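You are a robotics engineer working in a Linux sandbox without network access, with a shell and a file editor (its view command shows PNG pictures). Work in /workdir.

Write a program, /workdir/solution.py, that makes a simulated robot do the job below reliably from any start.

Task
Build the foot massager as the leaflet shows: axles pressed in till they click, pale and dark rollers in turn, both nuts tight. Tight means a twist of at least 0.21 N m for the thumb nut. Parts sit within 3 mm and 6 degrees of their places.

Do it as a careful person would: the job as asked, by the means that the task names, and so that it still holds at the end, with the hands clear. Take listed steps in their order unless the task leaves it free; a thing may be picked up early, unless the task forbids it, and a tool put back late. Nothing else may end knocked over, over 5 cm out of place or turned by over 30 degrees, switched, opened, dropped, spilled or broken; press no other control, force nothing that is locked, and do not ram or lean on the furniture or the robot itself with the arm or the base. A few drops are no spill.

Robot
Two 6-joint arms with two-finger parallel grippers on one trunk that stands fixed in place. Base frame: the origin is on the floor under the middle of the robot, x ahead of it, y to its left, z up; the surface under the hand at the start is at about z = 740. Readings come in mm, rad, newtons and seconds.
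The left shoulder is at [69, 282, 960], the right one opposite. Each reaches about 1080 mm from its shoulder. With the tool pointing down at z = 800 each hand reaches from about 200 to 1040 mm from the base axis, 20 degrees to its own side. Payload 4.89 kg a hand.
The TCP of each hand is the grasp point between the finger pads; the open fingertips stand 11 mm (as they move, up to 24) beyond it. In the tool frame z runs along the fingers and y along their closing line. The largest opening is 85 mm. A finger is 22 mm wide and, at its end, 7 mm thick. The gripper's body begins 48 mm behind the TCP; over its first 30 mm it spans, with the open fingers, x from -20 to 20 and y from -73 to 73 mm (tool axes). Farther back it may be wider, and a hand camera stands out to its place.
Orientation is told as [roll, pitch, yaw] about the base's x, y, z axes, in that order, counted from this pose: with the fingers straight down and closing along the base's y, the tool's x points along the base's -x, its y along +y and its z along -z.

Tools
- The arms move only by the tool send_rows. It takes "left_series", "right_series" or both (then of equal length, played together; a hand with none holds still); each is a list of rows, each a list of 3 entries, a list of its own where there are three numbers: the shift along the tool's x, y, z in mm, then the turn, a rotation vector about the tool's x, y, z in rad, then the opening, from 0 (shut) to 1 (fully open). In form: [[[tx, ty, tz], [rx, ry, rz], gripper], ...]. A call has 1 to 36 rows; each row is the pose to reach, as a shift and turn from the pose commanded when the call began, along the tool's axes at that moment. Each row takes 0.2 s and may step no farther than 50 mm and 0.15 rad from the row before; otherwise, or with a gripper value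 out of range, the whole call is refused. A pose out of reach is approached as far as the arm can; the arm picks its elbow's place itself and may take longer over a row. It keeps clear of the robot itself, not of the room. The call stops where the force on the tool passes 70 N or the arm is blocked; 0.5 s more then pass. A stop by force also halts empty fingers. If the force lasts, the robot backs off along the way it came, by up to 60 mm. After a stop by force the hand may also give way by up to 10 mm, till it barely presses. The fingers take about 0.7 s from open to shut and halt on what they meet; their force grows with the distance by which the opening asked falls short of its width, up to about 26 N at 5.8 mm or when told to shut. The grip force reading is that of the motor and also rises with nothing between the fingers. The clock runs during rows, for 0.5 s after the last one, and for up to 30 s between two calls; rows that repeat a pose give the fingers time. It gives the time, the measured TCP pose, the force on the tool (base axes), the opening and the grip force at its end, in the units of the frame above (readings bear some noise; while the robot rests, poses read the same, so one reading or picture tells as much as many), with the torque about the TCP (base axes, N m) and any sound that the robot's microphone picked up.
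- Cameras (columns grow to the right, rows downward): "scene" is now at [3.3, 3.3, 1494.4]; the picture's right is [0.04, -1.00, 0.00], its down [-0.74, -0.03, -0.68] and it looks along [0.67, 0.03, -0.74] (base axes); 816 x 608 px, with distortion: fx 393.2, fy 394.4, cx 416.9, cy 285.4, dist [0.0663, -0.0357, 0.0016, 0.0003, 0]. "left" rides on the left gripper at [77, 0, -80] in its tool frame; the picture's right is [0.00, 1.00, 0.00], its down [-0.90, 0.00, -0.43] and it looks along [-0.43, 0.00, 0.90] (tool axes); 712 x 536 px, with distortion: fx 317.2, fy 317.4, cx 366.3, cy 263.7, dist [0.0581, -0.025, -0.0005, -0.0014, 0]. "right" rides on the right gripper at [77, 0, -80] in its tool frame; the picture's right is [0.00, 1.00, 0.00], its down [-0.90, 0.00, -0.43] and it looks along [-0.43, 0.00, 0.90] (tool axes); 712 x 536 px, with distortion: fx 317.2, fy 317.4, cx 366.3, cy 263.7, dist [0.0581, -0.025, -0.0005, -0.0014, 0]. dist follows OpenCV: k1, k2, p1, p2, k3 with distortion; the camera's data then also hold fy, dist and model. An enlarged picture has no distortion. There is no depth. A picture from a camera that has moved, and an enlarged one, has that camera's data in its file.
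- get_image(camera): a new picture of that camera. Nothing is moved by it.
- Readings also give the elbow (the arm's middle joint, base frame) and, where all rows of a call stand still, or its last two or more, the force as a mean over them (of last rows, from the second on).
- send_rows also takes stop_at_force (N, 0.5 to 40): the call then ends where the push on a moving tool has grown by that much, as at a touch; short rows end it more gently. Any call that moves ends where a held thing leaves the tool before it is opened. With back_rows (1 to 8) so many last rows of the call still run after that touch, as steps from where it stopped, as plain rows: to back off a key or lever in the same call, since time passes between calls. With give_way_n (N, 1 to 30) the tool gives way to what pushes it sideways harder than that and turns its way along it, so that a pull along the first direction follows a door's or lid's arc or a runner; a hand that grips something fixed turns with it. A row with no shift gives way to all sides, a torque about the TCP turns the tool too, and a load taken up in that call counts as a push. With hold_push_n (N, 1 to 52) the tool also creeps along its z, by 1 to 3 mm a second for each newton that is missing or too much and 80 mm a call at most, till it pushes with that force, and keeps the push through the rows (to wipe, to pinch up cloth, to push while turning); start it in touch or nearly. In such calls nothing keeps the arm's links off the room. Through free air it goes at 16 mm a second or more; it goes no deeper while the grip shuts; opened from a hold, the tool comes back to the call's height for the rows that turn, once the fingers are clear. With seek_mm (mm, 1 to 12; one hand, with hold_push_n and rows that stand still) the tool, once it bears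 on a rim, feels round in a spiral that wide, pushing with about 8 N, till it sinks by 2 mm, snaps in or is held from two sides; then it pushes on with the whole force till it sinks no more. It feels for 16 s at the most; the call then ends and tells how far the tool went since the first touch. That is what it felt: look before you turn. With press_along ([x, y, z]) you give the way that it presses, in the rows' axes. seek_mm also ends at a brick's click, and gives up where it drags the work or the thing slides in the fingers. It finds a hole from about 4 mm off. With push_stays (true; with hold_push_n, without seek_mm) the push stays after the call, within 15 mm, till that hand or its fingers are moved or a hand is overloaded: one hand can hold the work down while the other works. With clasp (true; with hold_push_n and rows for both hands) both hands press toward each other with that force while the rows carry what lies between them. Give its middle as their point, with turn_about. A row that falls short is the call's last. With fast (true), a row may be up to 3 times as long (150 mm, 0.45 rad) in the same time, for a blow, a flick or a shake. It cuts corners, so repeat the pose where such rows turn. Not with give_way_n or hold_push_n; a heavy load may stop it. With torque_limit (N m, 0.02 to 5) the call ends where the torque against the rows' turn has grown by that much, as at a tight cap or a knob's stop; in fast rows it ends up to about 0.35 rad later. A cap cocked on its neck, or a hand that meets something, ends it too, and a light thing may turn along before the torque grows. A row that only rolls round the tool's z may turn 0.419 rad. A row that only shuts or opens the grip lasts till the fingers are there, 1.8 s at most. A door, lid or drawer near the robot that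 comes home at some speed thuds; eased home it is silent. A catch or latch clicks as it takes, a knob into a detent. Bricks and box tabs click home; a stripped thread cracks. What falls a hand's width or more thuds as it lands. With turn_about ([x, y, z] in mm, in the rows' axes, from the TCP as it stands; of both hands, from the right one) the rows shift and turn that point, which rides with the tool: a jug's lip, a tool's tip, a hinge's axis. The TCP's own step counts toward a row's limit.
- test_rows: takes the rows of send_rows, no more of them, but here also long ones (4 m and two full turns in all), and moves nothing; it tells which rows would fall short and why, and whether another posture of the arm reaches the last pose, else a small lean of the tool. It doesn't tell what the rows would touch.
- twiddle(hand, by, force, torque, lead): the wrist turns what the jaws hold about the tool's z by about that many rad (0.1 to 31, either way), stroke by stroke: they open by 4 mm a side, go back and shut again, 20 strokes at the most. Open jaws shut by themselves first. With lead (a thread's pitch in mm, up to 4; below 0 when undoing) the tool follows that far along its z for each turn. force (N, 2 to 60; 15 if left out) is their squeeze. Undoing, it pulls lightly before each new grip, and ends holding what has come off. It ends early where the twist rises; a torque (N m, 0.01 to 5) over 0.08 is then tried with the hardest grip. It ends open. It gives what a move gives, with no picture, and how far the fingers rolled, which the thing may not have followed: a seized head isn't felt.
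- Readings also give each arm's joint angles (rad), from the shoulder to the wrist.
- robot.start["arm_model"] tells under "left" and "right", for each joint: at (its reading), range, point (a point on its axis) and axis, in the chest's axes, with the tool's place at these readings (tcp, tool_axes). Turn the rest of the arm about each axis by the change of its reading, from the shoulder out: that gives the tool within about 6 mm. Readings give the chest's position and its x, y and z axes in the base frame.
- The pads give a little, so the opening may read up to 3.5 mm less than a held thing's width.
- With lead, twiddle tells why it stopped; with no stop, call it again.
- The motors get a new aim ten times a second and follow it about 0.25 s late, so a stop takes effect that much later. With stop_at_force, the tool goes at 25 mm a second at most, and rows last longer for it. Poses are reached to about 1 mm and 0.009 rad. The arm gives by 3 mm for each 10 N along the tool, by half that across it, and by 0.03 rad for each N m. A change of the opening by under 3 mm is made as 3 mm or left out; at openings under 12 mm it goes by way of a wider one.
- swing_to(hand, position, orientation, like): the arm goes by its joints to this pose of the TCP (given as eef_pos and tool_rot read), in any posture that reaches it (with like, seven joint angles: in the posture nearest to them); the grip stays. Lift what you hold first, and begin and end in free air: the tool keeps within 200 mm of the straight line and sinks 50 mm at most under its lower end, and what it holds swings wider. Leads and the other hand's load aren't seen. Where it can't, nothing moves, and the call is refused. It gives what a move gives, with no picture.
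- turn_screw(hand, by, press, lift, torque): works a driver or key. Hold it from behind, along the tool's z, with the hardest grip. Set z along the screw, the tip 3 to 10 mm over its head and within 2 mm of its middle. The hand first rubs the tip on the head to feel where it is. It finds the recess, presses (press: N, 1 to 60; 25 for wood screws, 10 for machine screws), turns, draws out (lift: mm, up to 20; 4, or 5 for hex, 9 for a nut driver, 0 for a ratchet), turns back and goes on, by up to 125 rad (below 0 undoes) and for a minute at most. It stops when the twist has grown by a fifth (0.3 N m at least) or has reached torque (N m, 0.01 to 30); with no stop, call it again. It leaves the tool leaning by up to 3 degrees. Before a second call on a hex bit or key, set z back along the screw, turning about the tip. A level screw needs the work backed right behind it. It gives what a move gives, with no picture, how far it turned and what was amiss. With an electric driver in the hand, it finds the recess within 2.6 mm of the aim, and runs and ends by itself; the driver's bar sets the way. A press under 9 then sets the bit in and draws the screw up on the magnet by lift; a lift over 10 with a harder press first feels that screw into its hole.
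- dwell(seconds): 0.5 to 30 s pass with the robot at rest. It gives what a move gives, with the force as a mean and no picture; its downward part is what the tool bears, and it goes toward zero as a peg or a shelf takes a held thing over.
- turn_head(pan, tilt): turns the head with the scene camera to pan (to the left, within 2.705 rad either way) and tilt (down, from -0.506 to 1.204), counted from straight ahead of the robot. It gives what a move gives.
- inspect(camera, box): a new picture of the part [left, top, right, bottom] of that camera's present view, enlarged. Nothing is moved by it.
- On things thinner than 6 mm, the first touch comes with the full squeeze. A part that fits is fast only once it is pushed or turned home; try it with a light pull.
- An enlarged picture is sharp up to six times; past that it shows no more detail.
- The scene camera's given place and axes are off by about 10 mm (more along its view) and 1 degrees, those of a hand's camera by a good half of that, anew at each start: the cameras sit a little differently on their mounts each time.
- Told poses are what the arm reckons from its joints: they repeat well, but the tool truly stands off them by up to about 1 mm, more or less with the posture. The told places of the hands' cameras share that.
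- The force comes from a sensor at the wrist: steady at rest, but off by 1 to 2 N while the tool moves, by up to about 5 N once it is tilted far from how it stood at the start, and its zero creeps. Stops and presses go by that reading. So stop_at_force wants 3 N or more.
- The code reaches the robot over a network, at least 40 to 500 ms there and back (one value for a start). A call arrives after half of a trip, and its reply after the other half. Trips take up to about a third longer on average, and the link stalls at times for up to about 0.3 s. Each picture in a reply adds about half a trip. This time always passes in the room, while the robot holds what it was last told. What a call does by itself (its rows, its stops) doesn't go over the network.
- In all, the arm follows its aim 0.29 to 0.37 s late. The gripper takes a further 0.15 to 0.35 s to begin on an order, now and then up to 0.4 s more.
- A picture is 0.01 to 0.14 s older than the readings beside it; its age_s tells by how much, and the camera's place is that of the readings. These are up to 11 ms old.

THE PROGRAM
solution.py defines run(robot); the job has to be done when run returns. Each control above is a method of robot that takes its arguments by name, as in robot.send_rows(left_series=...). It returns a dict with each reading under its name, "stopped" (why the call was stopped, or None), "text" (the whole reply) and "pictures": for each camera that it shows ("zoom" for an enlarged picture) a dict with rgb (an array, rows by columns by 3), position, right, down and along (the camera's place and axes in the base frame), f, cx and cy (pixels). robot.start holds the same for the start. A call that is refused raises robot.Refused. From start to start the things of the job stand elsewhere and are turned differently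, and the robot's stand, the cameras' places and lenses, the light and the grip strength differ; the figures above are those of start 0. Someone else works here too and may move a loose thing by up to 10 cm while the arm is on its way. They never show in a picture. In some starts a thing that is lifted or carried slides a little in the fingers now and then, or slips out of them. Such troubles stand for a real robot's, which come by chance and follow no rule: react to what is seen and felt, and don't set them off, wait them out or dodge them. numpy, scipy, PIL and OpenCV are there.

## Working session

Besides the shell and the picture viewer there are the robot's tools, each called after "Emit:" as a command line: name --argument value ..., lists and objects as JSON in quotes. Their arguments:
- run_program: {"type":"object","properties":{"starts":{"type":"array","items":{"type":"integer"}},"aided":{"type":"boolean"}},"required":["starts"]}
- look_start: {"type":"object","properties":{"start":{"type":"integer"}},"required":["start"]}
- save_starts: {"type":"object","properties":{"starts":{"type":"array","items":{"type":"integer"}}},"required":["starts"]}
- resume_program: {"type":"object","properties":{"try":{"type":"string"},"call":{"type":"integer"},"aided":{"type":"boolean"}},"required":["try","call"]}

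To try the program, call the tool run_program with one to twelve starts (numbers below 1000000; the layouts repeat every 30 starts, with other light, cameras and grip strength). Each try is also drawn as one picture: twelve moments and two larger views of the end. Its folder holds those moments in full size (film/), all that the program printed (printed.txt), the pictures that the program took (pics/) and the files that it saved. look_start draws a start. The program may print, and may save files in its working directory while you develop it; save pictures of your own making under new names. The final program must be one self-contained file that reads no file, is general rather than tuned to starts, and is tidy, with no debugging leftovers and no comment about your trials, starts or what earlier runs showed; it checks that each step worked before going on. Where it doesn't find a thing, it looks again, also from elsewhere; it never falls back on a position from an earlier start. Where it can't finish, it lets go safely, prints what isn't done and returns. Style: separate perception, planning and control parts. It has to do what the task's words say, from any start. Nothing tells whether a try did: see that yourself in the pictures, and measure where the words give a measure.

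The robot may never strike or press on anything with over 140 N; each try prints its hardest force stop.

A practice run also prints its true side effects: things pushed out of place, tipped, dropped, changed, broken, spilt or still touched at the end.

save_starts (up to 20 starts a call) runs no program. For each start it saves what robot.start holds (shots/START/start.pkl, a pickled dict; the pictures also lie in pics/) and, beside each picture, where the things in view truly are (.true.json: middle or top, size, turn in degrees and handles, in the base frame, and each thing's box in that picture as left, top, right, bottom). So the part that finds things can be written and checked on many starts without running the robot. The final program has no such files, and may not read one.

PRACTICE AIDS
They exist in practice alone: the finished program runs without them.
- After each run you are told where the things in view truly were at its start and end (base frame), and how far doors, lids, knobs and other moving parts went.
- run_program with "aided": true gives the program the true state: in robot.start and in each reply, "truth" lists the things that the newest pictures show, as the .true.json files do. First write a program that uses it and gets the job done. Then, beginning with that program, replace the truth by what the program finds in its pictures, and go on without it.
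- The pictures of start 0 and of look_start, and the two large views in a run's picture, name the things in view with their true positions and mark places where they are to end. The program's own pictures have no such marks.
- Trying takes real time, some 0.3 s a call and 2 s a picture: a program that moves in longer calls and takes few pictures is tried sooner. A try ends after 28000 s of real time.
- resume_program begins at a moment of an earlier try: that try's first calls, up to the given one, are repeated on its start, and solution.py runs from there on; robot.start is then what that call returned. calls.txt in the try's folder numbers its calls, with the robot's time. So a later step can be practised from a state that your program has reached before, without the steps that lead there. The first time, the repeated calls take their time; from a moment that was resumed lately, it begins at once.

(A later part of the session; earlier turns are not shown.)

```bash
cd /workdir; sed -n 372,393p dev/p1_geometry.py; sed -n 1,342p dev/p2_perception.py
```

```text
    across = turn(Z * heading) @ Y
    back = unit(np.cross(across, tool.axis))
    return wrist + np.array([(0, 0), (60, 0), (115, 0), (100, 65), (100, 130)]) @ [back, side * across]


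def overreach(side, tool):
    """By how much an arm is too short for a pose; below zero where it has length to spare."""
    wrist, heading = arm_plane(side, tool)
    ahead = turn(Z * heading) @ X
    stretch = wrist + 100.0 * unit(np.cross(np.cross(Z, ahead), tool.axis)) - shoulder(side)
    return stretch @ ahead - np.sqrt(max(ARM_LENGTH ** 2 - stretch[2] ** 2, 0.0))


def within_reach(side, tool):
    """The same pose, drawn in toward the shoulder if the arm is too short for it."""
    return tool.shifted(-max(0.0, overreach(side, tool)) * turn(Z * arm_plane(side, tool)[1]) @ X)


def tool_yaw(side, tool):
    """The tool's yaw, counted so that the wrist's dead angle is never crossed between two values."""
    heading = arm_plane(side, tool)[1]
    return heading + wrap(Pose(R=swing(tool.axis, -Z) @ tool.R @ POINTING_DOWN).heading - heading)


# ======================================================================================================
# Perception
# ======================================================================================================

class Camera:
    """The projection that goes with a picture."""

    def __init__(self, picture, correction=Pose()):
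        axes = np.column_stack([picture[name] for name in ("right", "down", "along")])
        self.told = Pose(picture["position"], Rotation.from_matrix(axes).as_matrix())
        self.pose = self.told @ correction
        self.focal = np.array([picture["f"], picture.get("fy", picture["f"])])
        self.centre = np.array([picture["cx"], picture["cy"]])
        self.dist = np.array(picture.get("dist", np.zeros(5)), float)
        self.size = np.array(picture["rgb"].shape[1::-1])

    def project(self, points):
        local = (np.asarray(points) - self.pose.p) @ self.pose.R
        depth = np.maximum(local[..., 2], 1e-3)
        x, y = np.clip(local[..., 0] / depth, -20, 20), np.clip(local[..., 1] / depth, -20, 20)
        if self.dist.any():
            k1, k2, p1, p2, k3 = self.dist
            r2 = np.minimum(x * x + y * y, 2.5)
            gain = 1 + r2 * (k1 + r2 * (k2 + r2 * k3))
            x, y = (x * gain + 2 * p1 * x * y + p2 * (r2 + 2 * x * x),
                    y * gain + 2 * p2 * x * y + p1 * (r2 + 2 * y * y))
        return np.stack([x, y], -1) * self.focal + self.centre

    def rays(self, pixels):
        matrix = np.array([[self.focal[0], 0, self.centre[0]], [0, self.focal[1], self.centre[1]], [0, 0, 1]])
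        flat = cv2.undistortPoints(np.asarray(pixels, float).reshape(-1, 1, 2), matrix, self.dist)[:, 0]
        return unit(np.column_stack([flat, np.ones(len(flat))]) @ self.pose.R.T)

    def pixels_per_mm(self, point):
        return self.focal[0] / max((point - self.pose.p) @ self.pose.axis, 30.0)


class View(Camera):
    """A picture with its projection, and a mask of the pixels that nothing is known to cover."""

    DIRECTIONS = 8

    def __init__(self, picture, correction=Pose()):
        super().__init__(picture, correction)
        self.rgb = np.ascontiguousarray(picture["rgb"])
        self.smooth = cv2.GaussianBlur(self.rgb.astype(np.float32), (0, 0), 0.7)
        self.free = np.zeros(self.rgb.shape[:2], np.uint8)
        self.free[3:-3, 3:-3] = 1
        self._edge_maps, self._colour_maps = {}, {}

    def cover(self, pieces):
        """Marks convex things, each given by points on it, as standing in the way."""
        for points in pieces:
            points = points[(points - self.pose.p) @ self.pose.axis > 10]
            if len(points) > 2:
                hull = cv2.convexHull(self.project(points).round().astype(np.int32))
                cv2.fillConvexPoly(self.free, hull, 0)
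                cv2.polylines(self.free, [hull], True, 0, 3)

    def cells(self, pixels, shrink=1):
        """Row and column indices of pixels, held inside a picture that is `shrink` times smaller."""
        index = np.clip((pixels + 0.5) / shrink, 0, self.size // shrink - 1).astype(int)
        return index[..., 1], index[..., 0]

    def shows(self, points):
        return self.free[self.cells(self.project(points))] > 0

    def outline(self, shape, pose):
        """A shape's visible edges: points, pixels, picture normals, signs, and pixels moved per mm in space."""
        points, outward, tangent, sign = shape.outline(pose.inverse() @ self.pose.p)
        points = pose @ points
        pixels = self.project(points)
        slope = np.stack([self.project(points + 0.05 * axis) - pixels for axis in np.eye(3)], -1) / 0.05
        along, out = (np.einsum("nij,nj->ni", slope, v @ pose.R.T) for v in (tangent, outward))
        normal = unit(along[:, ::-1] * (1, -1))
        normal *= np.where((normal * out).sum(1) < 0, -1, 1)[:, None]
        return points, pixels, normal, sign, np.einsum("ni,nij->nj", normal, slope)

    def crossings(self, pixels, normal, sign, reach):
        """The picture's edges along each normal, up to `reach` pixels away: their offsets and strengths."""
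        steps = span(reach + 1.5, 0.5)
        profile = 0.0
        for aside in (-1.2, 0.0, 1.2):
            line = (pixels + aside * normal[:, ::-1] * (1, -1))[:, None] + steps[:, None] * normal[:, None]
            profile = profile + cv2.remap(self.smooth, line.astype(np.float32), None, cv2.INTER_LINEAR,
                                          borderMode=cv2.BORDER_REPLICATE) / 3
        change = profile[:, 2:] - profile[:, :-2]
        size = np.sqrt((change ** 2).mean(2)) * (sign[:, None] * change.sum(2) >= 0)
        before, here, after = size[:, :-2], size[:, 1:-1], size[:, 2:]
        peak = (here > before) & (here >= after)
        offset = steps[2:-2] + peak * 0.25 * (after - before) / np.maximum(2 * here - before - after, 1e-6)
        return offset, peak * edge_strength(here, profile[:, 2:-2].mean(2))

    def edge_maps(self, shrink):
        """For each direction, how well an edge across it lies near each pixel of the shrunken picture."""
        if shrink not in self._edge_maps:
            width, height = self.size // shrink
            small = cv2.resize(self.smooth[:height * shrink, :width * shrink], (width, height),
                               interpolation=cv2.INTER_AREA)
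            gx, gy = (cv2.Sobel(small, cv2.CV_32F, dx, 1 - dx) / 8 for dx in (1, 0))
            xx, xy, yy = ((a * b).mean(2) for a, b in ((gx, gx), (gx, gy), (gy, gy)))
            strength = edge_strength(np.sqrt(xx + yy) / 1.5, small.mean(2))
            facing = np.arctan2(2 * xy, xx - yy) / 2
            maps = np.array([cv2.GaussianBlur(strength * np.cos(facing - k * np.pi / self.DIRECTIONS) ** 8, (0, 0), 0.8)
                             for k in range(self.DIRECTIONS)])
            self._edge_maps[shrink] = (maps - 0.5 * np.roll(maps, self.DIRECTIONS // 2, 0)).astype(np.float16)
        return self._edge_maps[shrink]

    def colour_map(self, kind):
        """Where the picture has the colour of a kind of part, or of the bare table (kind None)."""
        if not self._colour_maps:
            self._colour_maps = classify_colours(self.smooth, self.free)
        return self._colour_maps[kind]


def edge_strength(change, brightness):
    contrast = (change / (brightness + 40.0)) ** 2
    return contrast / (contrast + 0.014 ** 2)


def classify_colours(rgb, free):
    """Masks of the parts' colours, after balancing the picture on the grey table."""
    top = rgb.max(2)
    grey = (free > 0) & (top > 90) & (rgb.min(2) > 0.72 * top)
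    red, green, blue = np.moveaxis(rgb / (np.median(rgb[grey], 0) if grey.any() else 160.0), 2, 0)
    light = (red + green + blue) / 3
    warmth = (red - blue) / np.maximum(red, 0.05)
    yellow = (green - blue) / np.maximum(red - blue, 0.02)
    wood = (warmth > 0.14) & (yellow > 0.4) & (yellow < 0.75) & (light > 0.4)
    glint = (light > 1.42) | (rgb[..., 1] > 232)
    masks = {None: (warmth < 0.12) & (light > 0.5),
             SLEEVE: (light < 0.42) | ((light < 0.5) & (warmth < 0.12)),
             NUT: ((warmth > 0.15) & (yellow > 0.65)) | ((warmth > 0.56) & (yellow > 0.42)) | glint,
             DARK: (warmth > 0.08) & (light < np.where(yellow < 0.3, 1.05, 0.85)) & (yellow < 0.42),
             PALE: (warmth > 0.12) & (warmth < 0.36) & (yellow > 0.55) & (yellow < 0.7) & (light > 0.8),
             AXLE: wood, COVER: wood}
    return {kind: mask.astype(np.uint8) for kind, mask in masks.items()}


def scan(shape, axes, places, views, tolerance):
    """How well the shape, with these axes, matches the views' edges at each of some nearby places."""
    middle = Pose(places.mean(0), axes)
    total, seen, wanted = np.zeros(len(places)), np.zeros(len(places)), 0
    for view in views:
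        points, _, normal, _, _ = view.outline(shape, middle)
        stride = 1 + len(points) // 90
        points, normal = points[::stride], normal[::stride]
        shrink = max(1, round(view.pixels_per_mm(middle.p) * tolerance / 1.5))
        direction = np.round(np.arctan2(normal[:, 1], normal[:, 0]) / np.pi * View.DIRECTIONS).astype(int)
        pixels = view.project((places - middle.p)[:, None] + points)
        free = view.free[view.cells(pixels)]
        match = view.edge_maps(shrink)[(direction % View.DIRECTIONS, *view.cells(pixels, shrink))]
        total += (match * free).sum(1, dtype=float)
        seen += free.sum(1)
        wanted = max(wanted, len(points))
    return total / (seen + 0.3 * wanted + 1)


def best_match(shape, candidates, views, tolerance):
    """The best of some candidates, each a set of axes with its places."""
    scores = [scan(shape, axes, places, views, tolerance) for axes, places in candidates]
    best = int(np.argmax([score.max() for score in scores]))
    return Pose(candidates[best][1][np.argmax(scores[best])], candidates[best][0])


@dataclass
class Match:
    pose: Pose
    support: float      # the share of the visible outline that lies on edges of the pictures
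    seen: float         # the share of the outline that was in sight, in the best of the views


def fit(shape, start, views, spread, reach=3.0, axes=np.eye(3), expected=None):
    """Pulls a shape's outline onto the edges of the views.

    `spread` tells how far the pose is likely to lie from `expected` (or from `start`): three shifts and
    three turns along `axes`. `reach` is how far from the outline edges are looked for.
    """
    expected = start if expected is None else expected
    frame = np.kron(np.eye(2), axes)
    stiffness = frame @ np.diag(1.0 / np.square(spread)) @ frame.T
    pose, support, seen = start, 0.0, 0.0
    for window in (reach, min(reach, 1.5), 0.8):
        terms, seen = [], 0.0
        for view in views:
            points, pixels, normal, sign, slope = view.outline(shape, pose)
            keep = view.free[view.cells(pixels)] > 0
            if keep.sum() < 8:
                continue
            seen = max(seen, keep.mean())
            scale = np.linalg.norm(slope[keep], axis=1, keepdims=True)
            push = slope[keep] / scale
            offset, strength = view.crossings(pixels[keep], normal[keep], sign[keep],
                                              max(2.5, window * np.median(scale)))
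            terms.append((np.hstack([push, np.cross(points[keep] - pose.p, push)]), offset / scale, strength,
                          0.7 / scale, min(1.0, 30.0 / keep.sum())))
        if not terms:
            return Match(start, 0.0, 0.0)
        prior = np.r_[expected.p - pose.p, turn_vector(expected.R @ pose.R.T)]
        step = np.zeros(6)
        for blur in np.geomspace(window / 2, window / 5, 6):
            matrix, vector, hits = stiffness.copy(), stiffness @ prior, []
            for jacobian, offset, strength, grain, share in terms:
                width, miss = np.maximum(blur, grain), offset - (jacobian @ step)[:, None]
                pull = strength * np.exp(-0.5 * (miss / width) ** 2)
                total = pull.sum(1) + 1e-9
                weight = share * total / (total + 0.3) / np.maximum(width[:, 0], 0.25) ** 2
                matrix += (jacobian.T * weight) @ jacobian
                vector += jacobian.T @ (weight * (pull * offset).sum(1) / total)
                hits.append((strength * (np.abs(miss) < np.maximum(1.3 * grain, 0.4))).max(1))
            step = np.linalg.solve(matrix, vector)
        pose = Pose(pose.p + step[:3], turn(step[3:]) @ pose.R)
        support = float(np.concatenate(hits).mean())
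    return Match(pose, support, seen)


def colour_share(kind, pose, views, scale=(0.7, 0.7, 0.9)):
    """The share of a part's visible bulk, shrunk or swollen by `scale`, that has its colour."""
    points = pose @ (kind.shape.surface() * scale)
    samples = np.concatenate([view.colour_map(kind)[view.cells(view.project(points))][view.shows(points)]
                              for view in views])
    return float(samples.mean()) if len(samples) else 0.0


# ---------------------------------------------------------------------------------------------- the rails

LEVEL = (30.0, 30.0, 1.0, 0.002, 0.002, 0.3)      # spread of something that stands flat at a known height


def dark_spots(view, height, radius):
    """Places on a level plane where the view shows a round dark spot of about that radius."""
    xs, ys = np.arange(250.0, 1100.0), np.arange(-700.0, 700.0)
    pixels = view.project(lattice(xs, ys, [height])).reshape(len(xs), len(ys), 2).astype(np.float32)
    plan = np.log(cv2.remap(view.smooth.mean(2), pixels, None, cv2.INTER_LINEAR) + 20.0)
    size = 2 * int(radius * 1.8) + 1
    depth = cv2.morphologyEx(plan, cv2.MORPH_BLACKHAT, cv2.getStructuringElement(cv2.MORPH_ELLIPSE, (size, size)))
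    mask = (depth > 0.35) & (view.free[view.cells(pixels)] > 0)
    _, _, stats, centres = cv2.connectedComponentsWithStats(mask.astype(np.uint8))
    sides, area = stats[:, 2:4], stats[:, 4]
    is_round = (sides.min(1) > radius) & (sides.max(1) < 3 * radius) & (area > 0.55 * sides.prod(1))
    return centres[is_round][:, ::-1] + (xs[0], ys[0])


def find_rail(shape, views):
    """Looks for a rail anywhere in the views, going by pairs of holes one seat apart."""
    height, pitch = TABLE + RAIL_HEIGHT, AXLE_SEATS[2]
    best = Match(Pose(), 0.0, 0.0)
    for view in views:
        spots = dark_spots(view, height, 6.0)
        for a, b in lattice(range(len(spots)), range(len(spots))).astype(int):
            line = spots[b] - spots[a]
            if abs(np.linalg.norm(line) - pitch) < 5.0:
                guess = Pose([*spots[a], height], turn(Z * np.arctan2(line[1], line[0])))
                match = fit(shape, guess, [view], (30, 30, 8, 0.01, 0.01, 0.3))
                if match.seen > 0.5 and match.support * holes_agree(shape, match.pose, view) > best.support:
                    best = Match(match.pose, match.support * holes_agree(shape, match.pose, view), match.seen)
    return best


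def holes_agree(shape, pose, view):
    """1 if the rail's ends look as that shape has them, bored through or not; else a half."""
    ends = pose @ [(x, y, 0.0) for x in ROD_SEATS for y in (0.0, 12.0, -12.0)]
    tone = view.smooth[view.cells(view.project(ends))].mean(1).reshape(2, 3)
    bored = (tone[:, 0] < 0.55 * tone[:, 1:].mean(1))[view.shows(ends[::3])]
    return 1.0 if len(bored) and bored.all() == (shape is DRILLED_RAIL) else 0.5


def track_level(shape, pose, views, along, across, twist):
    """Finds a rail that stands flat again, up to these shifts and this twist from where it was."""
    step = max(1.0, across / 30)
    places = pose @ lattice(span(along, step), span(across, step), [0.0])
    candidates = [(turn(Z * a) @ pose.R, places) for a in span(twist, step / 100)]
    return fit(shape, best_match(shape, candidates, views, max(step, 1.2)), views, LEVEL, reach=step + 1.0)


def sight_holes(views, rails):
    """The rails' holes that show clearly, each as (view, index of the rail, place along it, pixel)."""
    sightings = []
    for view in views:
        for index, (shape, holes, rough) in enumerate(rails):
            near = track_level(shape, rough, [view], 24.0, 24.0, 0.05)
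            pose = fit(shape, near.pose, [view], (30, 30, 8, 0.01, 0.01, 0.3)).pose
            for x, radius in holes:
                match = fit(hole(radius), pose @ Pose(x * X), [view], (3, 3, 0.01, 1e-4, 1e-4, 1e-4), reach=2.0)
                if match.seen == 1.0 and match.support > 0.75:
                    sightings.append((view, index, x, view.project(match.pose.p)))
    return sightings


def calibrate(views, rails):
    """Finds how a hand camera really sits on its mount, from views of the rails' holes, and corrects the views.

    `rails` lists (shape, holes, rough pose). Returns the correction, the rails' poses and the misfit in pixels.
    """
    sightings = sight_holes(views, rails)

    def unpack(values):
        height = TABLE + RAIL_HEIGHT + values[6]
        return (Pose(values[:3], turn(values[3:6])),
                [Pose([x, y, height], turn(Z * heading)) for x, y, heading in values[7:].reshape(-1, 3)])

    def misfit(values):
        correction, poses = unpack(values)
        for view in views:
            view.pose = view.told @ correction
        errors = [view.project(poses[index] @ (x * X)) - pixel for view, index, x, pixel in sightings]
        return np.concatenate(errors + [0.1 * values[:7] / (8, 8, 8, 0.02, 0.02, 0.02, 0.5)])

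    guess = np.r_[np.zeros(7), np.ravel([(*rough.p[:2], rough.heading) for _, _, rough in rails])]
    result = least_squares(misfit, guess, loss="soft_l1", f_scale=0.3, x_scale="jac")
    errors = misfit(result.x)[:-7]
    covered = all(sum(view is s[0] for s in sightings) >= 3 for view in views)
    return *unpack(result.x), float(np.percentile(np.abs(errors), 85)) if covered else np.inf


# ---------------------------------------------------------------------------------------- the loose parts

def resting_axes(kind, upright):
    """The ways in which a kind of part is looked for: standing, or else also leaning, lying and upside down."""
    ways = [np.eye(3)]
    tilts = () if upright else (22, 45, 90) if kind.reversible else (22, 45, 90, 135, 158, 180)
    for tilt in np.radians(tilts):
        circle = np.pi if kind.reversible and tilt > 1.5 else 2 * np.pi
        count = max(1, round(circle * np.sin(tilt) * kind.width / 9))
        ways += [turn(Z * a) @ turn(Y * tilt) for a in np.linspace(0, circle, count, endpoint=False)]
    return ways


def coloured(kind, places, views):
    """Which places have the kind's colour about them in most of the views that show them."""
    votes, seen = np.zeros(len(places)), np.zeros(len(places))
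    for view in views:
        size = max(3, int(0.7 * kind.width * view.pixels_per_mm(places.mean(0))))
        share = cv2.blur(view.colour_map(kind).astype(np.float32), (size, size))
        cells = view.cells(view.project(places))
        votes += (share[cells] > 0.25) & (view.free[cells] > 0)
        seen += view.free[cells]
    return (votes >= 2) & (votes >= 0.65 * seen)
```

```bash
cd /workdir; cat dev/p5_job.py
```

```text
# ======================================================================================================
# The job
# ======================================================================================================

ATTEMPTS = 10
TIGHTENING_TORQUE, PROOF_TORQUE = 0.32, 0.27    # N m; a nut counts as tight from 0.21


class Job:
    def __init__(self, robot):
        self.robot = robot
        self.arms = {side: Arm(robot, side) for side in (RIGHT, LEFT)}
        self.first_views = [arm.view_of(robot.start["pictures"][arm.name]) for arm in self.arms.values()]
        self.scene = None
        self.working = None     # the arm whose turn it is
        self.out = set()        # the sides whose arms are out over the table
        self.secured = set()    # axles that have clicked and nuts that are tight
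        self.setbacks = 0       # in the present step
        self.dice = np.random.default_rng(0)

    def ranked(self, plans):
        """Plans with the cheapest first; after setbacks chance has a say, so that another way gets its turn."""
        return sorted(plans, key=lambda plan: plan.cost + min(self.setbacks, 4) * self.dice.random())

    # ------------------------------------------------------------------------------------- getting about

    def take_turn(self, side):
        """Gives the table to one arm; the other one parks."""
        if -side in self.out:
            self.park(self.arms[-side])
        self.out.add(side)
        self.working = self.arms[side]
        return self.working

    def park(self, arm):
        self.travel(arm, parking_pose(self.scene.middle, arm.side), FULL_OPENING)
        self.out.discard(arm.side)

    def way_to(self, arm, goal):
        opening = arm.held.kind.width if arm.held else FULL_OPENING
        return route(self.scene, arm.side, arm.aim, goal, opening, arm.load())

    def travel(self, arm, goal, opening=None):
        """Up, across, and carefully down to a pose; the jaws change on the way across."""
        corners = self.way_to(arm, goal)
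        if arm.held:
            corners.insert(0, arm.aim.shifted(np.clip(corners[0].p[2] - arm.aim.p[2], 0.0, 14.0) * Z))
        if opening is not None and opening != arm.opening:
            arm.move(*corners[:-1])
            corners, arm.opening = corners[-1:], opening
        arm.move(*corners)
        if arm.aim.p[2] > goal.p[2] + 1.0 and arm.feel(goal) > 0.0:
            raise Setback("something was in the hand's way")

    def can_travel(self, arm, goal, *further):
        return arm.reaches(*self.way_to(arm, goal), goal, *further)

    # ------------------------------------------------------------------------------------ looking around

    def find_rails(self):
        """Rough poses of the rod rail and the drilled rail, seen from where the hands start or from elsewhere."""
        shapes = (ROD_RAIL, DRILLED_RAIL)
        views, self.first_views = self.first_views, []
        matches = [find_rail(shape, views) for shape in shapes]
        for side, x, y in ((RIGHT, 600.0, -60.0), (RIGHT, 720.0, -140.0), (LEFT, 600.0, 120.0), (LEFT, 720.0, 200.0)):
            if min(match.support for match in matches) > 0.7:
                break
            for arm, goal in ((self.arms[-side], parking_pose(np.zeros(3), -side)),
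                              (self.arms[side], Pose((x, y, 1080.0), tool_axes(0.0)))):
                arm.move(arm.aim.at_height(goal.p[2]), goal)
            views = [self.arms[side].look()]
            matches = [max(match, find_rail(shape, views), key=lambda m: m.support)
                       for shape, match in zip(shapes, matches)]
        if min(match.support for match in matches) < 0.5:
            raise Setback("the rails are not to be seen")
        return [match.pose for match in matches]

    def get_bearings(self):
        """Finds the rails, measures on them how each camera sits, and finds the loose parts."""
        rail, cover = self.find_rails()
        rail = rail if rail.R[1, 0] > 0 else rail @ Pose(R=turn(Z * np.pi))
        middle = np.array([*(rail.p + cover.p)[:2] / 2, TABLE])
        self.scene = scene = Scene(middle, rail)
        self.out, views = {LEFT, RIGHT}, {}
        for side in (RIGHT, LEFT):
            arm, sights = self.take_turn(side), []
            for pose in calibration_poses(middle):
                self.travel(arm, pose)
                sights.append(arm.look())
            for _ in range(2):
                correction, (scene.rail, cover), misfit = calibrate(
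                    sights, [(ROD_RAIL, ROD_RAIL_HOLES, scene.rail), (DRILLED_RAIL, DRILLED_RAIL_HOLES, cover)])
            if misfit > 0.6:
                raise Setback(f"the {arm.name} camera's pictures of the rails disagree")
            arm.correction = correction
            views[side] = self.photograph(side, wide=False)
        scene.loose = [Part(COVER, cover.shifted(-RAIL_HEIGHT / 2 * Z))]
        scene.leaflet = find_leaflet([(shots[0], shots[k]) for shots in views.values() for k in (1, 3)])
        scene.ground = Ground(middle, sum(views.values(), []))
        self.find_loose(views)
        scene.stands = [STANDS[part.kind].surface() + (*part.pose.p[:2], BOARD)
                        for part in scene.loose if part.kind in STANDS and part.pose.tilt < 0.1]

    def photograph(self, side, wide):
        """Views of one half of the table; after setbacks they are taken from somewhat other places."""
        arm, views = self.take_turn(side), []
        middle = self.scene.middle + min(self.setbacks, 4) * self.dice.uniform((-12, -12, -5), (12, 12, 5))
        for pose in survey_poses(middle, side, wide):
            self.travel(arm, pose, FULL_OPENING)
            views.append(arm.look())
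        return views

    def find_loose(self, views):
        """Adds to the scene those of the missing parts that show in each side's views."""
        scene, all_views = self.scene, sum(views.values(), [])
        for view in all_views:
            view.colour_map(None)
            view.cover(scene.pieces(rails=False))
        if scene.missing(COVER):
            match = find_rail(DRILLED_RAIL, all_views)
            if match.support > 0.6:
                scene.loose.append(Part(COVER, match.pose.shifted(-RAIL_HEIGHT / 2 * Z)))
        spots = scene.middle[:2] + lattice(np.arange(-260.0, 440.0, 2.0), span(680.0, 2.0))
        spots, y = spots[scene.ground.contains(spots)], scene.middle[1]
        searches = [(shots, spots[side * (spots[:, 1] - y) > -40.0]) for side, shots in views.items()]
        for upright, kind in product((True, False), KINDS):
            if scene.missing(kind):
                wanted = scene.missing(kind)
                scene.loose += find_parts(kind, searches, upright and kind is not NUT, wanted, scene.allows)
        if scene.accounted_for() or not scene.ground.seen.any():    # a part that wasn't found would pass for a board
            for view in all_views:
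                view.cover(scene.pieces(rails=True))
            for side, shots in views.items():
                scene.ground.update(shots, (y, y + 700.0 * side))

    def take_stock(self, seat):
        """Looks the table over anew, ever more widely, until every part is accounted for."""
        scene, first = self.scene, self.working.side
        for side, wide in ((first, False), (-first, False), (-first, True), (first, True)):
            views = self.photograph(side, wide)
            seated = self.check_seat(seat, views[0])
            scene.loose = [part for part in scene.loose
                           if part.kind is not COVER and scene.side_of(part.pose.p) != side]
            self.find_loose({side: views})
            if seated and seat not in scene.built and scene.missing(seat.kind):
                scene.built.append(seat)
            if scene.accounted_for():
                return
        scene.refuted.clear()

    def check_seat(self, seat, view):
        """Finds the assembly again, and returns the pose of the part in that seat, or None if it is empty."""
        scene = self.scene
        others = [other for other in scene.built if other != seat]
        rail = track_assembly(others + [seat], scene.rail, [view]) or track_assembly(others, scene.rail, [view])
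        scene.rail = rail or scene.rail
        return find_seated(seat, others, scene.rail, [view])

    # ------------------------------------------------------------------------------------ handling parts

    def choose_grasp(self, scene, parts, leads_to_seat):
        """The best grasp in reach of any of these parts, or None; the arm at work goes on if it can."""
        grasps = []
        for straight in (True, False):
            for part, side in product(parts, self.arms):
                for grasp in plan_grasps(scene, part, side, straight, leads_to_seat):
                    grasp.cost += 5.0 * (side != self.working.side) + 6.0 * (side != scene.side_of(part.pose.p))
                    grasps.append(grasp)
            for grasp in self.ranked(grasp for grasp in grasps if grasp.direct or not straight)[:25]:
                if self.can_travel(self.take_turn(grasp.side), grasp.tool.backed(APPROACH), grasp.tool):
                    return grasp
        return None

    def pick(self, grasp):
        """Takes a loose part, after a last look at it."""
        arm, part, kind = self.working, grasp.part, grasp.part.kind
        self.travel(arm, grasp.tool.backed(APPROACH), kind.width + JAW_MARGIN)
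        seen = confirm_part(part, arm.look())
        if seen is None:
            self.scene.loose.remove(part)
            self.scene.refuted.append(part)
            raise Setback(f"the {kind.name} is no longer where it was")
        part.pose = seen
        tool = Checker(self.scene, arm.side).off_the_floor(grasp.tool, kind.width)
        arm.move(tool.backed(APPROACH - 15.0))
        if arm.feel(tool) > 3.0:
            raise Setback(f"the fingers met something on their way to the {kind.name}")
        arm.set_jaws(0.0)
        self.scene.loose.remove(part)
        grip = upright_grip(kind, arm.aim.inverse() @ part.pose)
        arm.held = Part(kind, Pose(grip.p * (1, 0, 1), swing(grip.axis, unit(grip.axis * (1, 0, 1))) @ grip.R))
        arm.check_hold()

    def set_down(self, arm, taker, keep_clear=()):
        """Leaves the held part on bare table, as nearly upright as the grip allows; failing that, where it is."""
        kind, grip = arm.held.kind, arm.held.pose
        plans = plan_set_down(self.scene, arm.side, kind, grip, arm.aim, taker, keep_clear)[:12]
        tool = next((tool for tool in plans if self.can_travel(arm, tool.shifted(12.0 * Z), tool)), None)
        if tool is None:
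            tool = arm.aim.shifted((TABLE - (arm.aim @ arm.load())[:, 2].min()) * Z)
        else:
            self.travel(arm, tool.shifted(12.0 * Z))
        arm.feel(tool.shifted(-1.5 * Z), force=4.0, step=2.5)
        pose = arm.aim @ grip
        if kind is not COVER:
            pose = resting_pose(kind, Pose(pose.p, swing(Z, Z if pose.tilt < 0.45 else pose.axis)))
        arm.let_go()
        self.scene.loose.append(Part(kind, pose.shifted((TABLE - (pose @ kind.shape.surface())[:, 2].min()) * Z)))

    def lay_aside(self, part, keep_clear=()):
        """Moves a loose part to a free place on the table, if it can be taken."""
        kind = part.kind
        grasp = self.choose_grasp(self.scene, [part], lambda _, grip: not kind.slender and fits_seat(kind, grip))
        if grasp:
            self.pick(grasp)
            self.set_down(self.working, self.working.side, keep_clear)

    def make_room(self):
        """Lays the drilled rail aside if it would be hard to get at later."""
        for part in list(self.scene.loose):
            if part.kind is COVER and too_close(self.scene, part, self.working.side):
                self.lay_aside(part)

    def nudge(self, parts):
        """Pushes one of these parts a little way with the shut fingertips."""
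        plans = [plan for part, side in product(parts, self.arms) for plan in plan_nudges(self.scene, part, side)]
        for plan in self.ranked(plans)[:12]:
            arm = self.take_turn(plan.side)
            if self.can_travel(arm, plan.start.backed(APPROACH), plan.start, plan.end):
                self.travel(arm, plan.start.backed(APPROACH), 0.0)
                if arm.feel(plan.start) < 3.0:
                    arm.feel(plan.end, force=5.0)
                arm.move(arm.aim.backed(APPROACH))
                return

    def fetch(self, seat):
        """Picks up a loose part for a seat. If it is hemmed in, other parts are laid aside or it is pushed clear."""
        scene, leads_to_seat = self.scene, seat_test(self.scene, seat)
        parts = [part for part in scene.loose if part.kind is seat.kind]
        if not parts:
            raise Setback(f"no {seat.kind.name} is to be seen")
        grasp = self.choose_grasp(scene, parts, leads_to_seat)
        if grasp is None and (wish := self.choose_grasp(replace(scene, loose=[]), parts, leads_to_seat)):
            for other in in_the_way(scene, wish):
                self.lay_aside(other, keep_clear=wish.swept())
            grasp = self.choose_grasp(scene, [wish.part], leads_to_seat)
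        if grasp is None:
            self.nudge(parts)
            raise Setback(f"the {seat.kind.name} can't be taken where it lay")
        self.pick(grasp)

    def measure(self, seat):
        """Measures the held part and the assembly in the same pictures."""
        arm, scene, held = self.working, self.scene, self.working.held
        views = [arm.look()]
        if seat.kind is not COVER:
            mouth = scene.rail @ (seat.pose.p + (seat.stroke - seat.kind.length / 2) * Z)
            around = mouth + lattice((-14.0, 14.0), (-14.0, 14.0), [0.0])
            views.append(arm.look_closely(views[0], np.vstack([arm.tool @ held.surface(), around])))
        match = locate_held(held.kind, held.pose, arm.tool, views)
        if match.support < 0.4:
            raise Setback(f"the {held.kind.name} doesn't sit in the hand as it should")
        held.pose = arm.tool.inverse() @ match.pose
        for view in views:
            view.cover(match.pose @ piece for piece in held.kind.shape.pieces())
        rail = track_assembly(scene.built, scene.rail, views)
        if rail is None:
            raise Setback("the rod rail is not where it was")
        scene.rail = rail

    def line_up(self, seat):
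        """Brings the held part over its seat, in line with it. Returns the seated pose to command, and the plan."""
        arm, scene = self.working, self.scene
        plan, tolerance = None, {AXLE: 0.009, SLEEVE: 0.009, COVER: (0.012, 0.012, 0.005)}.get(seat.kind, 0.03)
        for leeway in (1.0, 1.2, 1.5, 2.0, 2.5):
            if not fits_seat(seat.kind, arm.held.pose):
                raise Setback(f"the {seat.kind.name} has shifted in the fingers")
            if plan is None:
                plans = self.ranked(plan_placements(scene, arm.side, seat, arm.held.pose))[:8]
                plan = next((p for p in plans if self.can_travel(arm, viewing_pose(seat, p.seated), p.seated)), None)
                if plan is None:
                    raise Setback(f"the hand can't get at the place of the {seat}")
                self.travel(arm, viewing_pose(seat, plan.seated))
            self.measure(seat)
            wanted = seating_pose(seat, scene.rail, arm.held.pose, arm.tool.R)
            error = turn_vector(wanted.R @ arm.tool.R.T)
            strayed = np.linalg.norm(wanted.p - plan.seated.p) > 20.0 or np.linalg.norm(error) > 0.15
            if strayed or overreach(arm.side, wanted.shifted((seat.stroke + 8.0) * Z)) > 0.5:
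                plan = None
            elif (np.abs(error) / leeway > tolerance).any():
                arm.move(viewing_pose(seat, Pose(wanted.p, turn(error) @ arm.aim.R)))
            else:
                foot = arm.held.pose @ (-seat.kind.length / 2 * Z)
                return Pose(wanted @ foot - arm.tool.R @ foot, arm.aim.R), plan
        raise Setback(f"the {seat.kind.name} won't line up")

    def insert(self, seat):
        """Puts the held part into its seat and lets it go. An axle is pressed in, a nut started on its thread."""
        arm, kind = self.working, seat.kind
        for _ in range(3):
            seated, plan = self.line_up(seat)
            start = seated.shifted((seat.stroke + 8.0) * Z)
            arm.move(*([start.at_height(arm.aim.p[2])] if kind is COVER else []), start)
            arm.sounds = ""
            arm.feel(seated.shifted((plan.short or -3.0) * Z), force=7.0, step=2.5 if seat.stroke < 35.0 else 5.0)
            deep_enough = seated.p[2] + plan.short + (10.5 if kind is NUT else 4.0)
            if arm.aim.p[2] > deep_enough and kind in (AXLE, SLEEVE, COVER):
                arm.seek()
            if arm.aim.p[2] <= deep_enough:
                break
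            arm.move(arm.aim.at_height(start.p[2]))
        else:
            raise Setback(f"the {seat} won't go in")
        if kind is AXLE:
            arm.feel(arm.aim.at_height(seated.p[2] - 16.0), force=30.0, step=2.0)
            if "snap" in arm.sounds:
                self.secured.add(seat)
        elif kind is NUT:
            arm.twiddle(torque=0.06)
        arm.let_go()

    def fill(self, seat):
        """Puts a part into a seat. One that lies wrong, or is for the other hand, goes by way of the table."""
        for _ in range(5):
            self.fetch(seat)
            arm, leads_to_seat = self.working, seat_test(self.scene, seat)
            if leads_to_seat(arm.side, arm.held.pose):
                self.insert(seat)
                if not self.check_seat(seat, arm.look()):
                    raise Setback(f"the {seat} doesn't show in its place")
                self.scene.built.append(seat)
                return
            grip = usual_grip(seat.kind, aslant=seat.kind.slender and tipping(seat.kind, arm.held.pose)[1] > 0)
            self.set_down(arm, arm.side if leads_to_seat(arm.side, grip) else -arm.side)
        raise Setback(f"the {seat.kind.name} can't be taken the right way")

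    # ---------------------------------------------------------------------------------- making parts fast

    def press_home(self, seat):
        """Presses on an axle that wasn't heard to click, with the shut fingertips and twice the force it takes."""
        arm, rail = self.working, self.scene.rail
        top = Pose(rail @ (seat.x, 0.0, AXLE_TOP), tool_axes(rail.heading + np.pi * (arm.side == LEFT)))
        top = top.backed(fingertip(0.0))
        self.travel(arm, top.backed(25.0), 0.0)
        arm.sounds = ""
        arm.feel(top.backed(-25.0), force=40.0, step=2.0)
        flush = abs(arm.measured().p[2] - top.p[2]) < 2.0
        arm.move(top.backed(25.0))
        if "snap" not in arm.sounds and not flush:
            raise Setback(f"the {seat} doesn't click")

    def steady_frame(self, arm, seat):
        """Takes hold of the drilled rail's end, so that the frame can't turn along with the far nut."""
        def best_hold():
            checker = Checker(self.scene, arm.side)
            return max(steadying_poses(self.scene.rail, arm.side),
                       key=lambda tool: (strain(arm.side, tool) < np.inf, checker.gap(way_out(tool), opening, 5.0)))

        opening = RAIL_WIDTH + JAW_MARGIN
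        for _ in range(3):
            self.travel(arm, best_hold().backed(APPROACH), opening)
            self.check_seat(seat, arm.look())
            if np.linalg.norm(best_hold().backed(APPROACH).p - arm.aim.p) < 5.0:
                break
        hold = best_hold()
        arm.move(hold.backed(APPROACH - 10.0))
        if arm.feel(hold) > 3.0:
            raise Setback("the fingers met something on their way to the frame")
        arm.set_jaws(0.0)
        if abs(arm.reading("width") - RAIL_WIDTH) > 4.0:
            raise Setback("the frame is not in the hand")

    def tighten(self, seat):
        """One hand steadies the frame while the other screws a nut down, and then tries its twist."""
        side = LEFT if seat.x > 0 else RIGHT
        self.steady_frame(self.take_turn(-side), seat)
        arm = self.working = self.arms[side]
        self.out.add(side)
        scene, yaw = self.scene, self.scene.rail.heading + np.pi * (side == LEFT)
        self.travel(arm, turning_pose(scene.rail, seat, 0.0, yaw).backed(APPROACH), NUT.width + JAW_MARGIN)
        nut = self.check_seat(seat, arm.look())
        if nut is None:
            scene.built.remove(seat)
            raise Setback(f"the {seat} is not on its rod")
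        grip = turning_pose(scene.rail, seat, nut.p[2], yaw)
        arm.move(grip.backed(25.0))
        if arm.feel(grip) > 3.0:
            raise Setback(f"the fingers met something on their way to the {seat}")
        for _ in range(12):
            if arm.twiddle(TIGHTENING_TORQUE):
                break
            middle = arm.aim.backed(7.0 - fingertip(NUT.width)).p[2]
            arm.move(turning_pose(scene.rail, seat, middle, tool_yaw(side, arm.aim)))
        tight = arm.resists(PROOF_TORQUE)
        arm.let_go()
        nut = self.check_seat(seat, arm.look())
        self.arms[-side].let_go()
        if not tight or nut is None or (scene.rail.inverse() @ nut.p)[2] > seat.z + 2.5:
            raise Setback(f"the {seat} is not tight")

    # ----------------------------------------------------------------------------------- the whole task

    def is_done(self, seat):
        return seat in (self.secured if seat.kind in (AXLE, NUT) else self.scene.built if self.scene else ())

    def complete(self, seat):
        if seat not in self.scene.built:
            self.fill(seat)
        if not self.is_done(seat):
            (self.press_home if seat.kind is AXLE else self.tighten)(seat)
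            self.secured.add(seat)

    def free_hands(self):
        """Puts down or lets go whatever the hands have, and draws them back."""
        for arm in (self.arms[side] for side in self.out):
            if arm.held:
                self.set_down(arm, arm.side)
            elif arm.aim.p[2] < SKY + 20.0:
                arm.let_go()

    def recover(self, seat):
        self.free_hands()
        self.take_stock(seat)

    def withdraw(self):
        self.free_hands()
        for side in list(self.out):
            self.park(self.arms[side])

    def keep_trying(self, step, remedy=None):
        """Runs a step until it works, with a remedy after each setback. Returns whether it did."""
        for attempt in range(ATTEMPTS):
            self.setbacks = attempt
            try:
                if attempt and remedy:
                    remedy()
                step()
                return True
            except (Setback, self.robot.Refused, ValueError, cv2.error) as setback:     # or an unusable picture
                print(f"Setback: {setback}.")
        return False

    def run(self):
        seats = leaflet_steps()
        cover = next(seat for seat in seats if seat.kind is COVER)
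        if self.keep_trying(self.get_bearings):
            self.keep_trying(self.make_room, partial(self.recover, cover))
            for seat in seats:
                if not self.keep_trying(partial(self.complete, seat), partial(self.recover, seat)):
                    break
        undone = [str(seat) for seat in seats if not self.is_done(seat)]
        if not self.keep_trying(self.withdraw):
            undone.append("drawing the hands clear")
        print(f"Not done: {', '.join(undone)}." if undone else "The foot massager is built and both nuts are tight.")


def run(robot):
    Job(robot).run()
```

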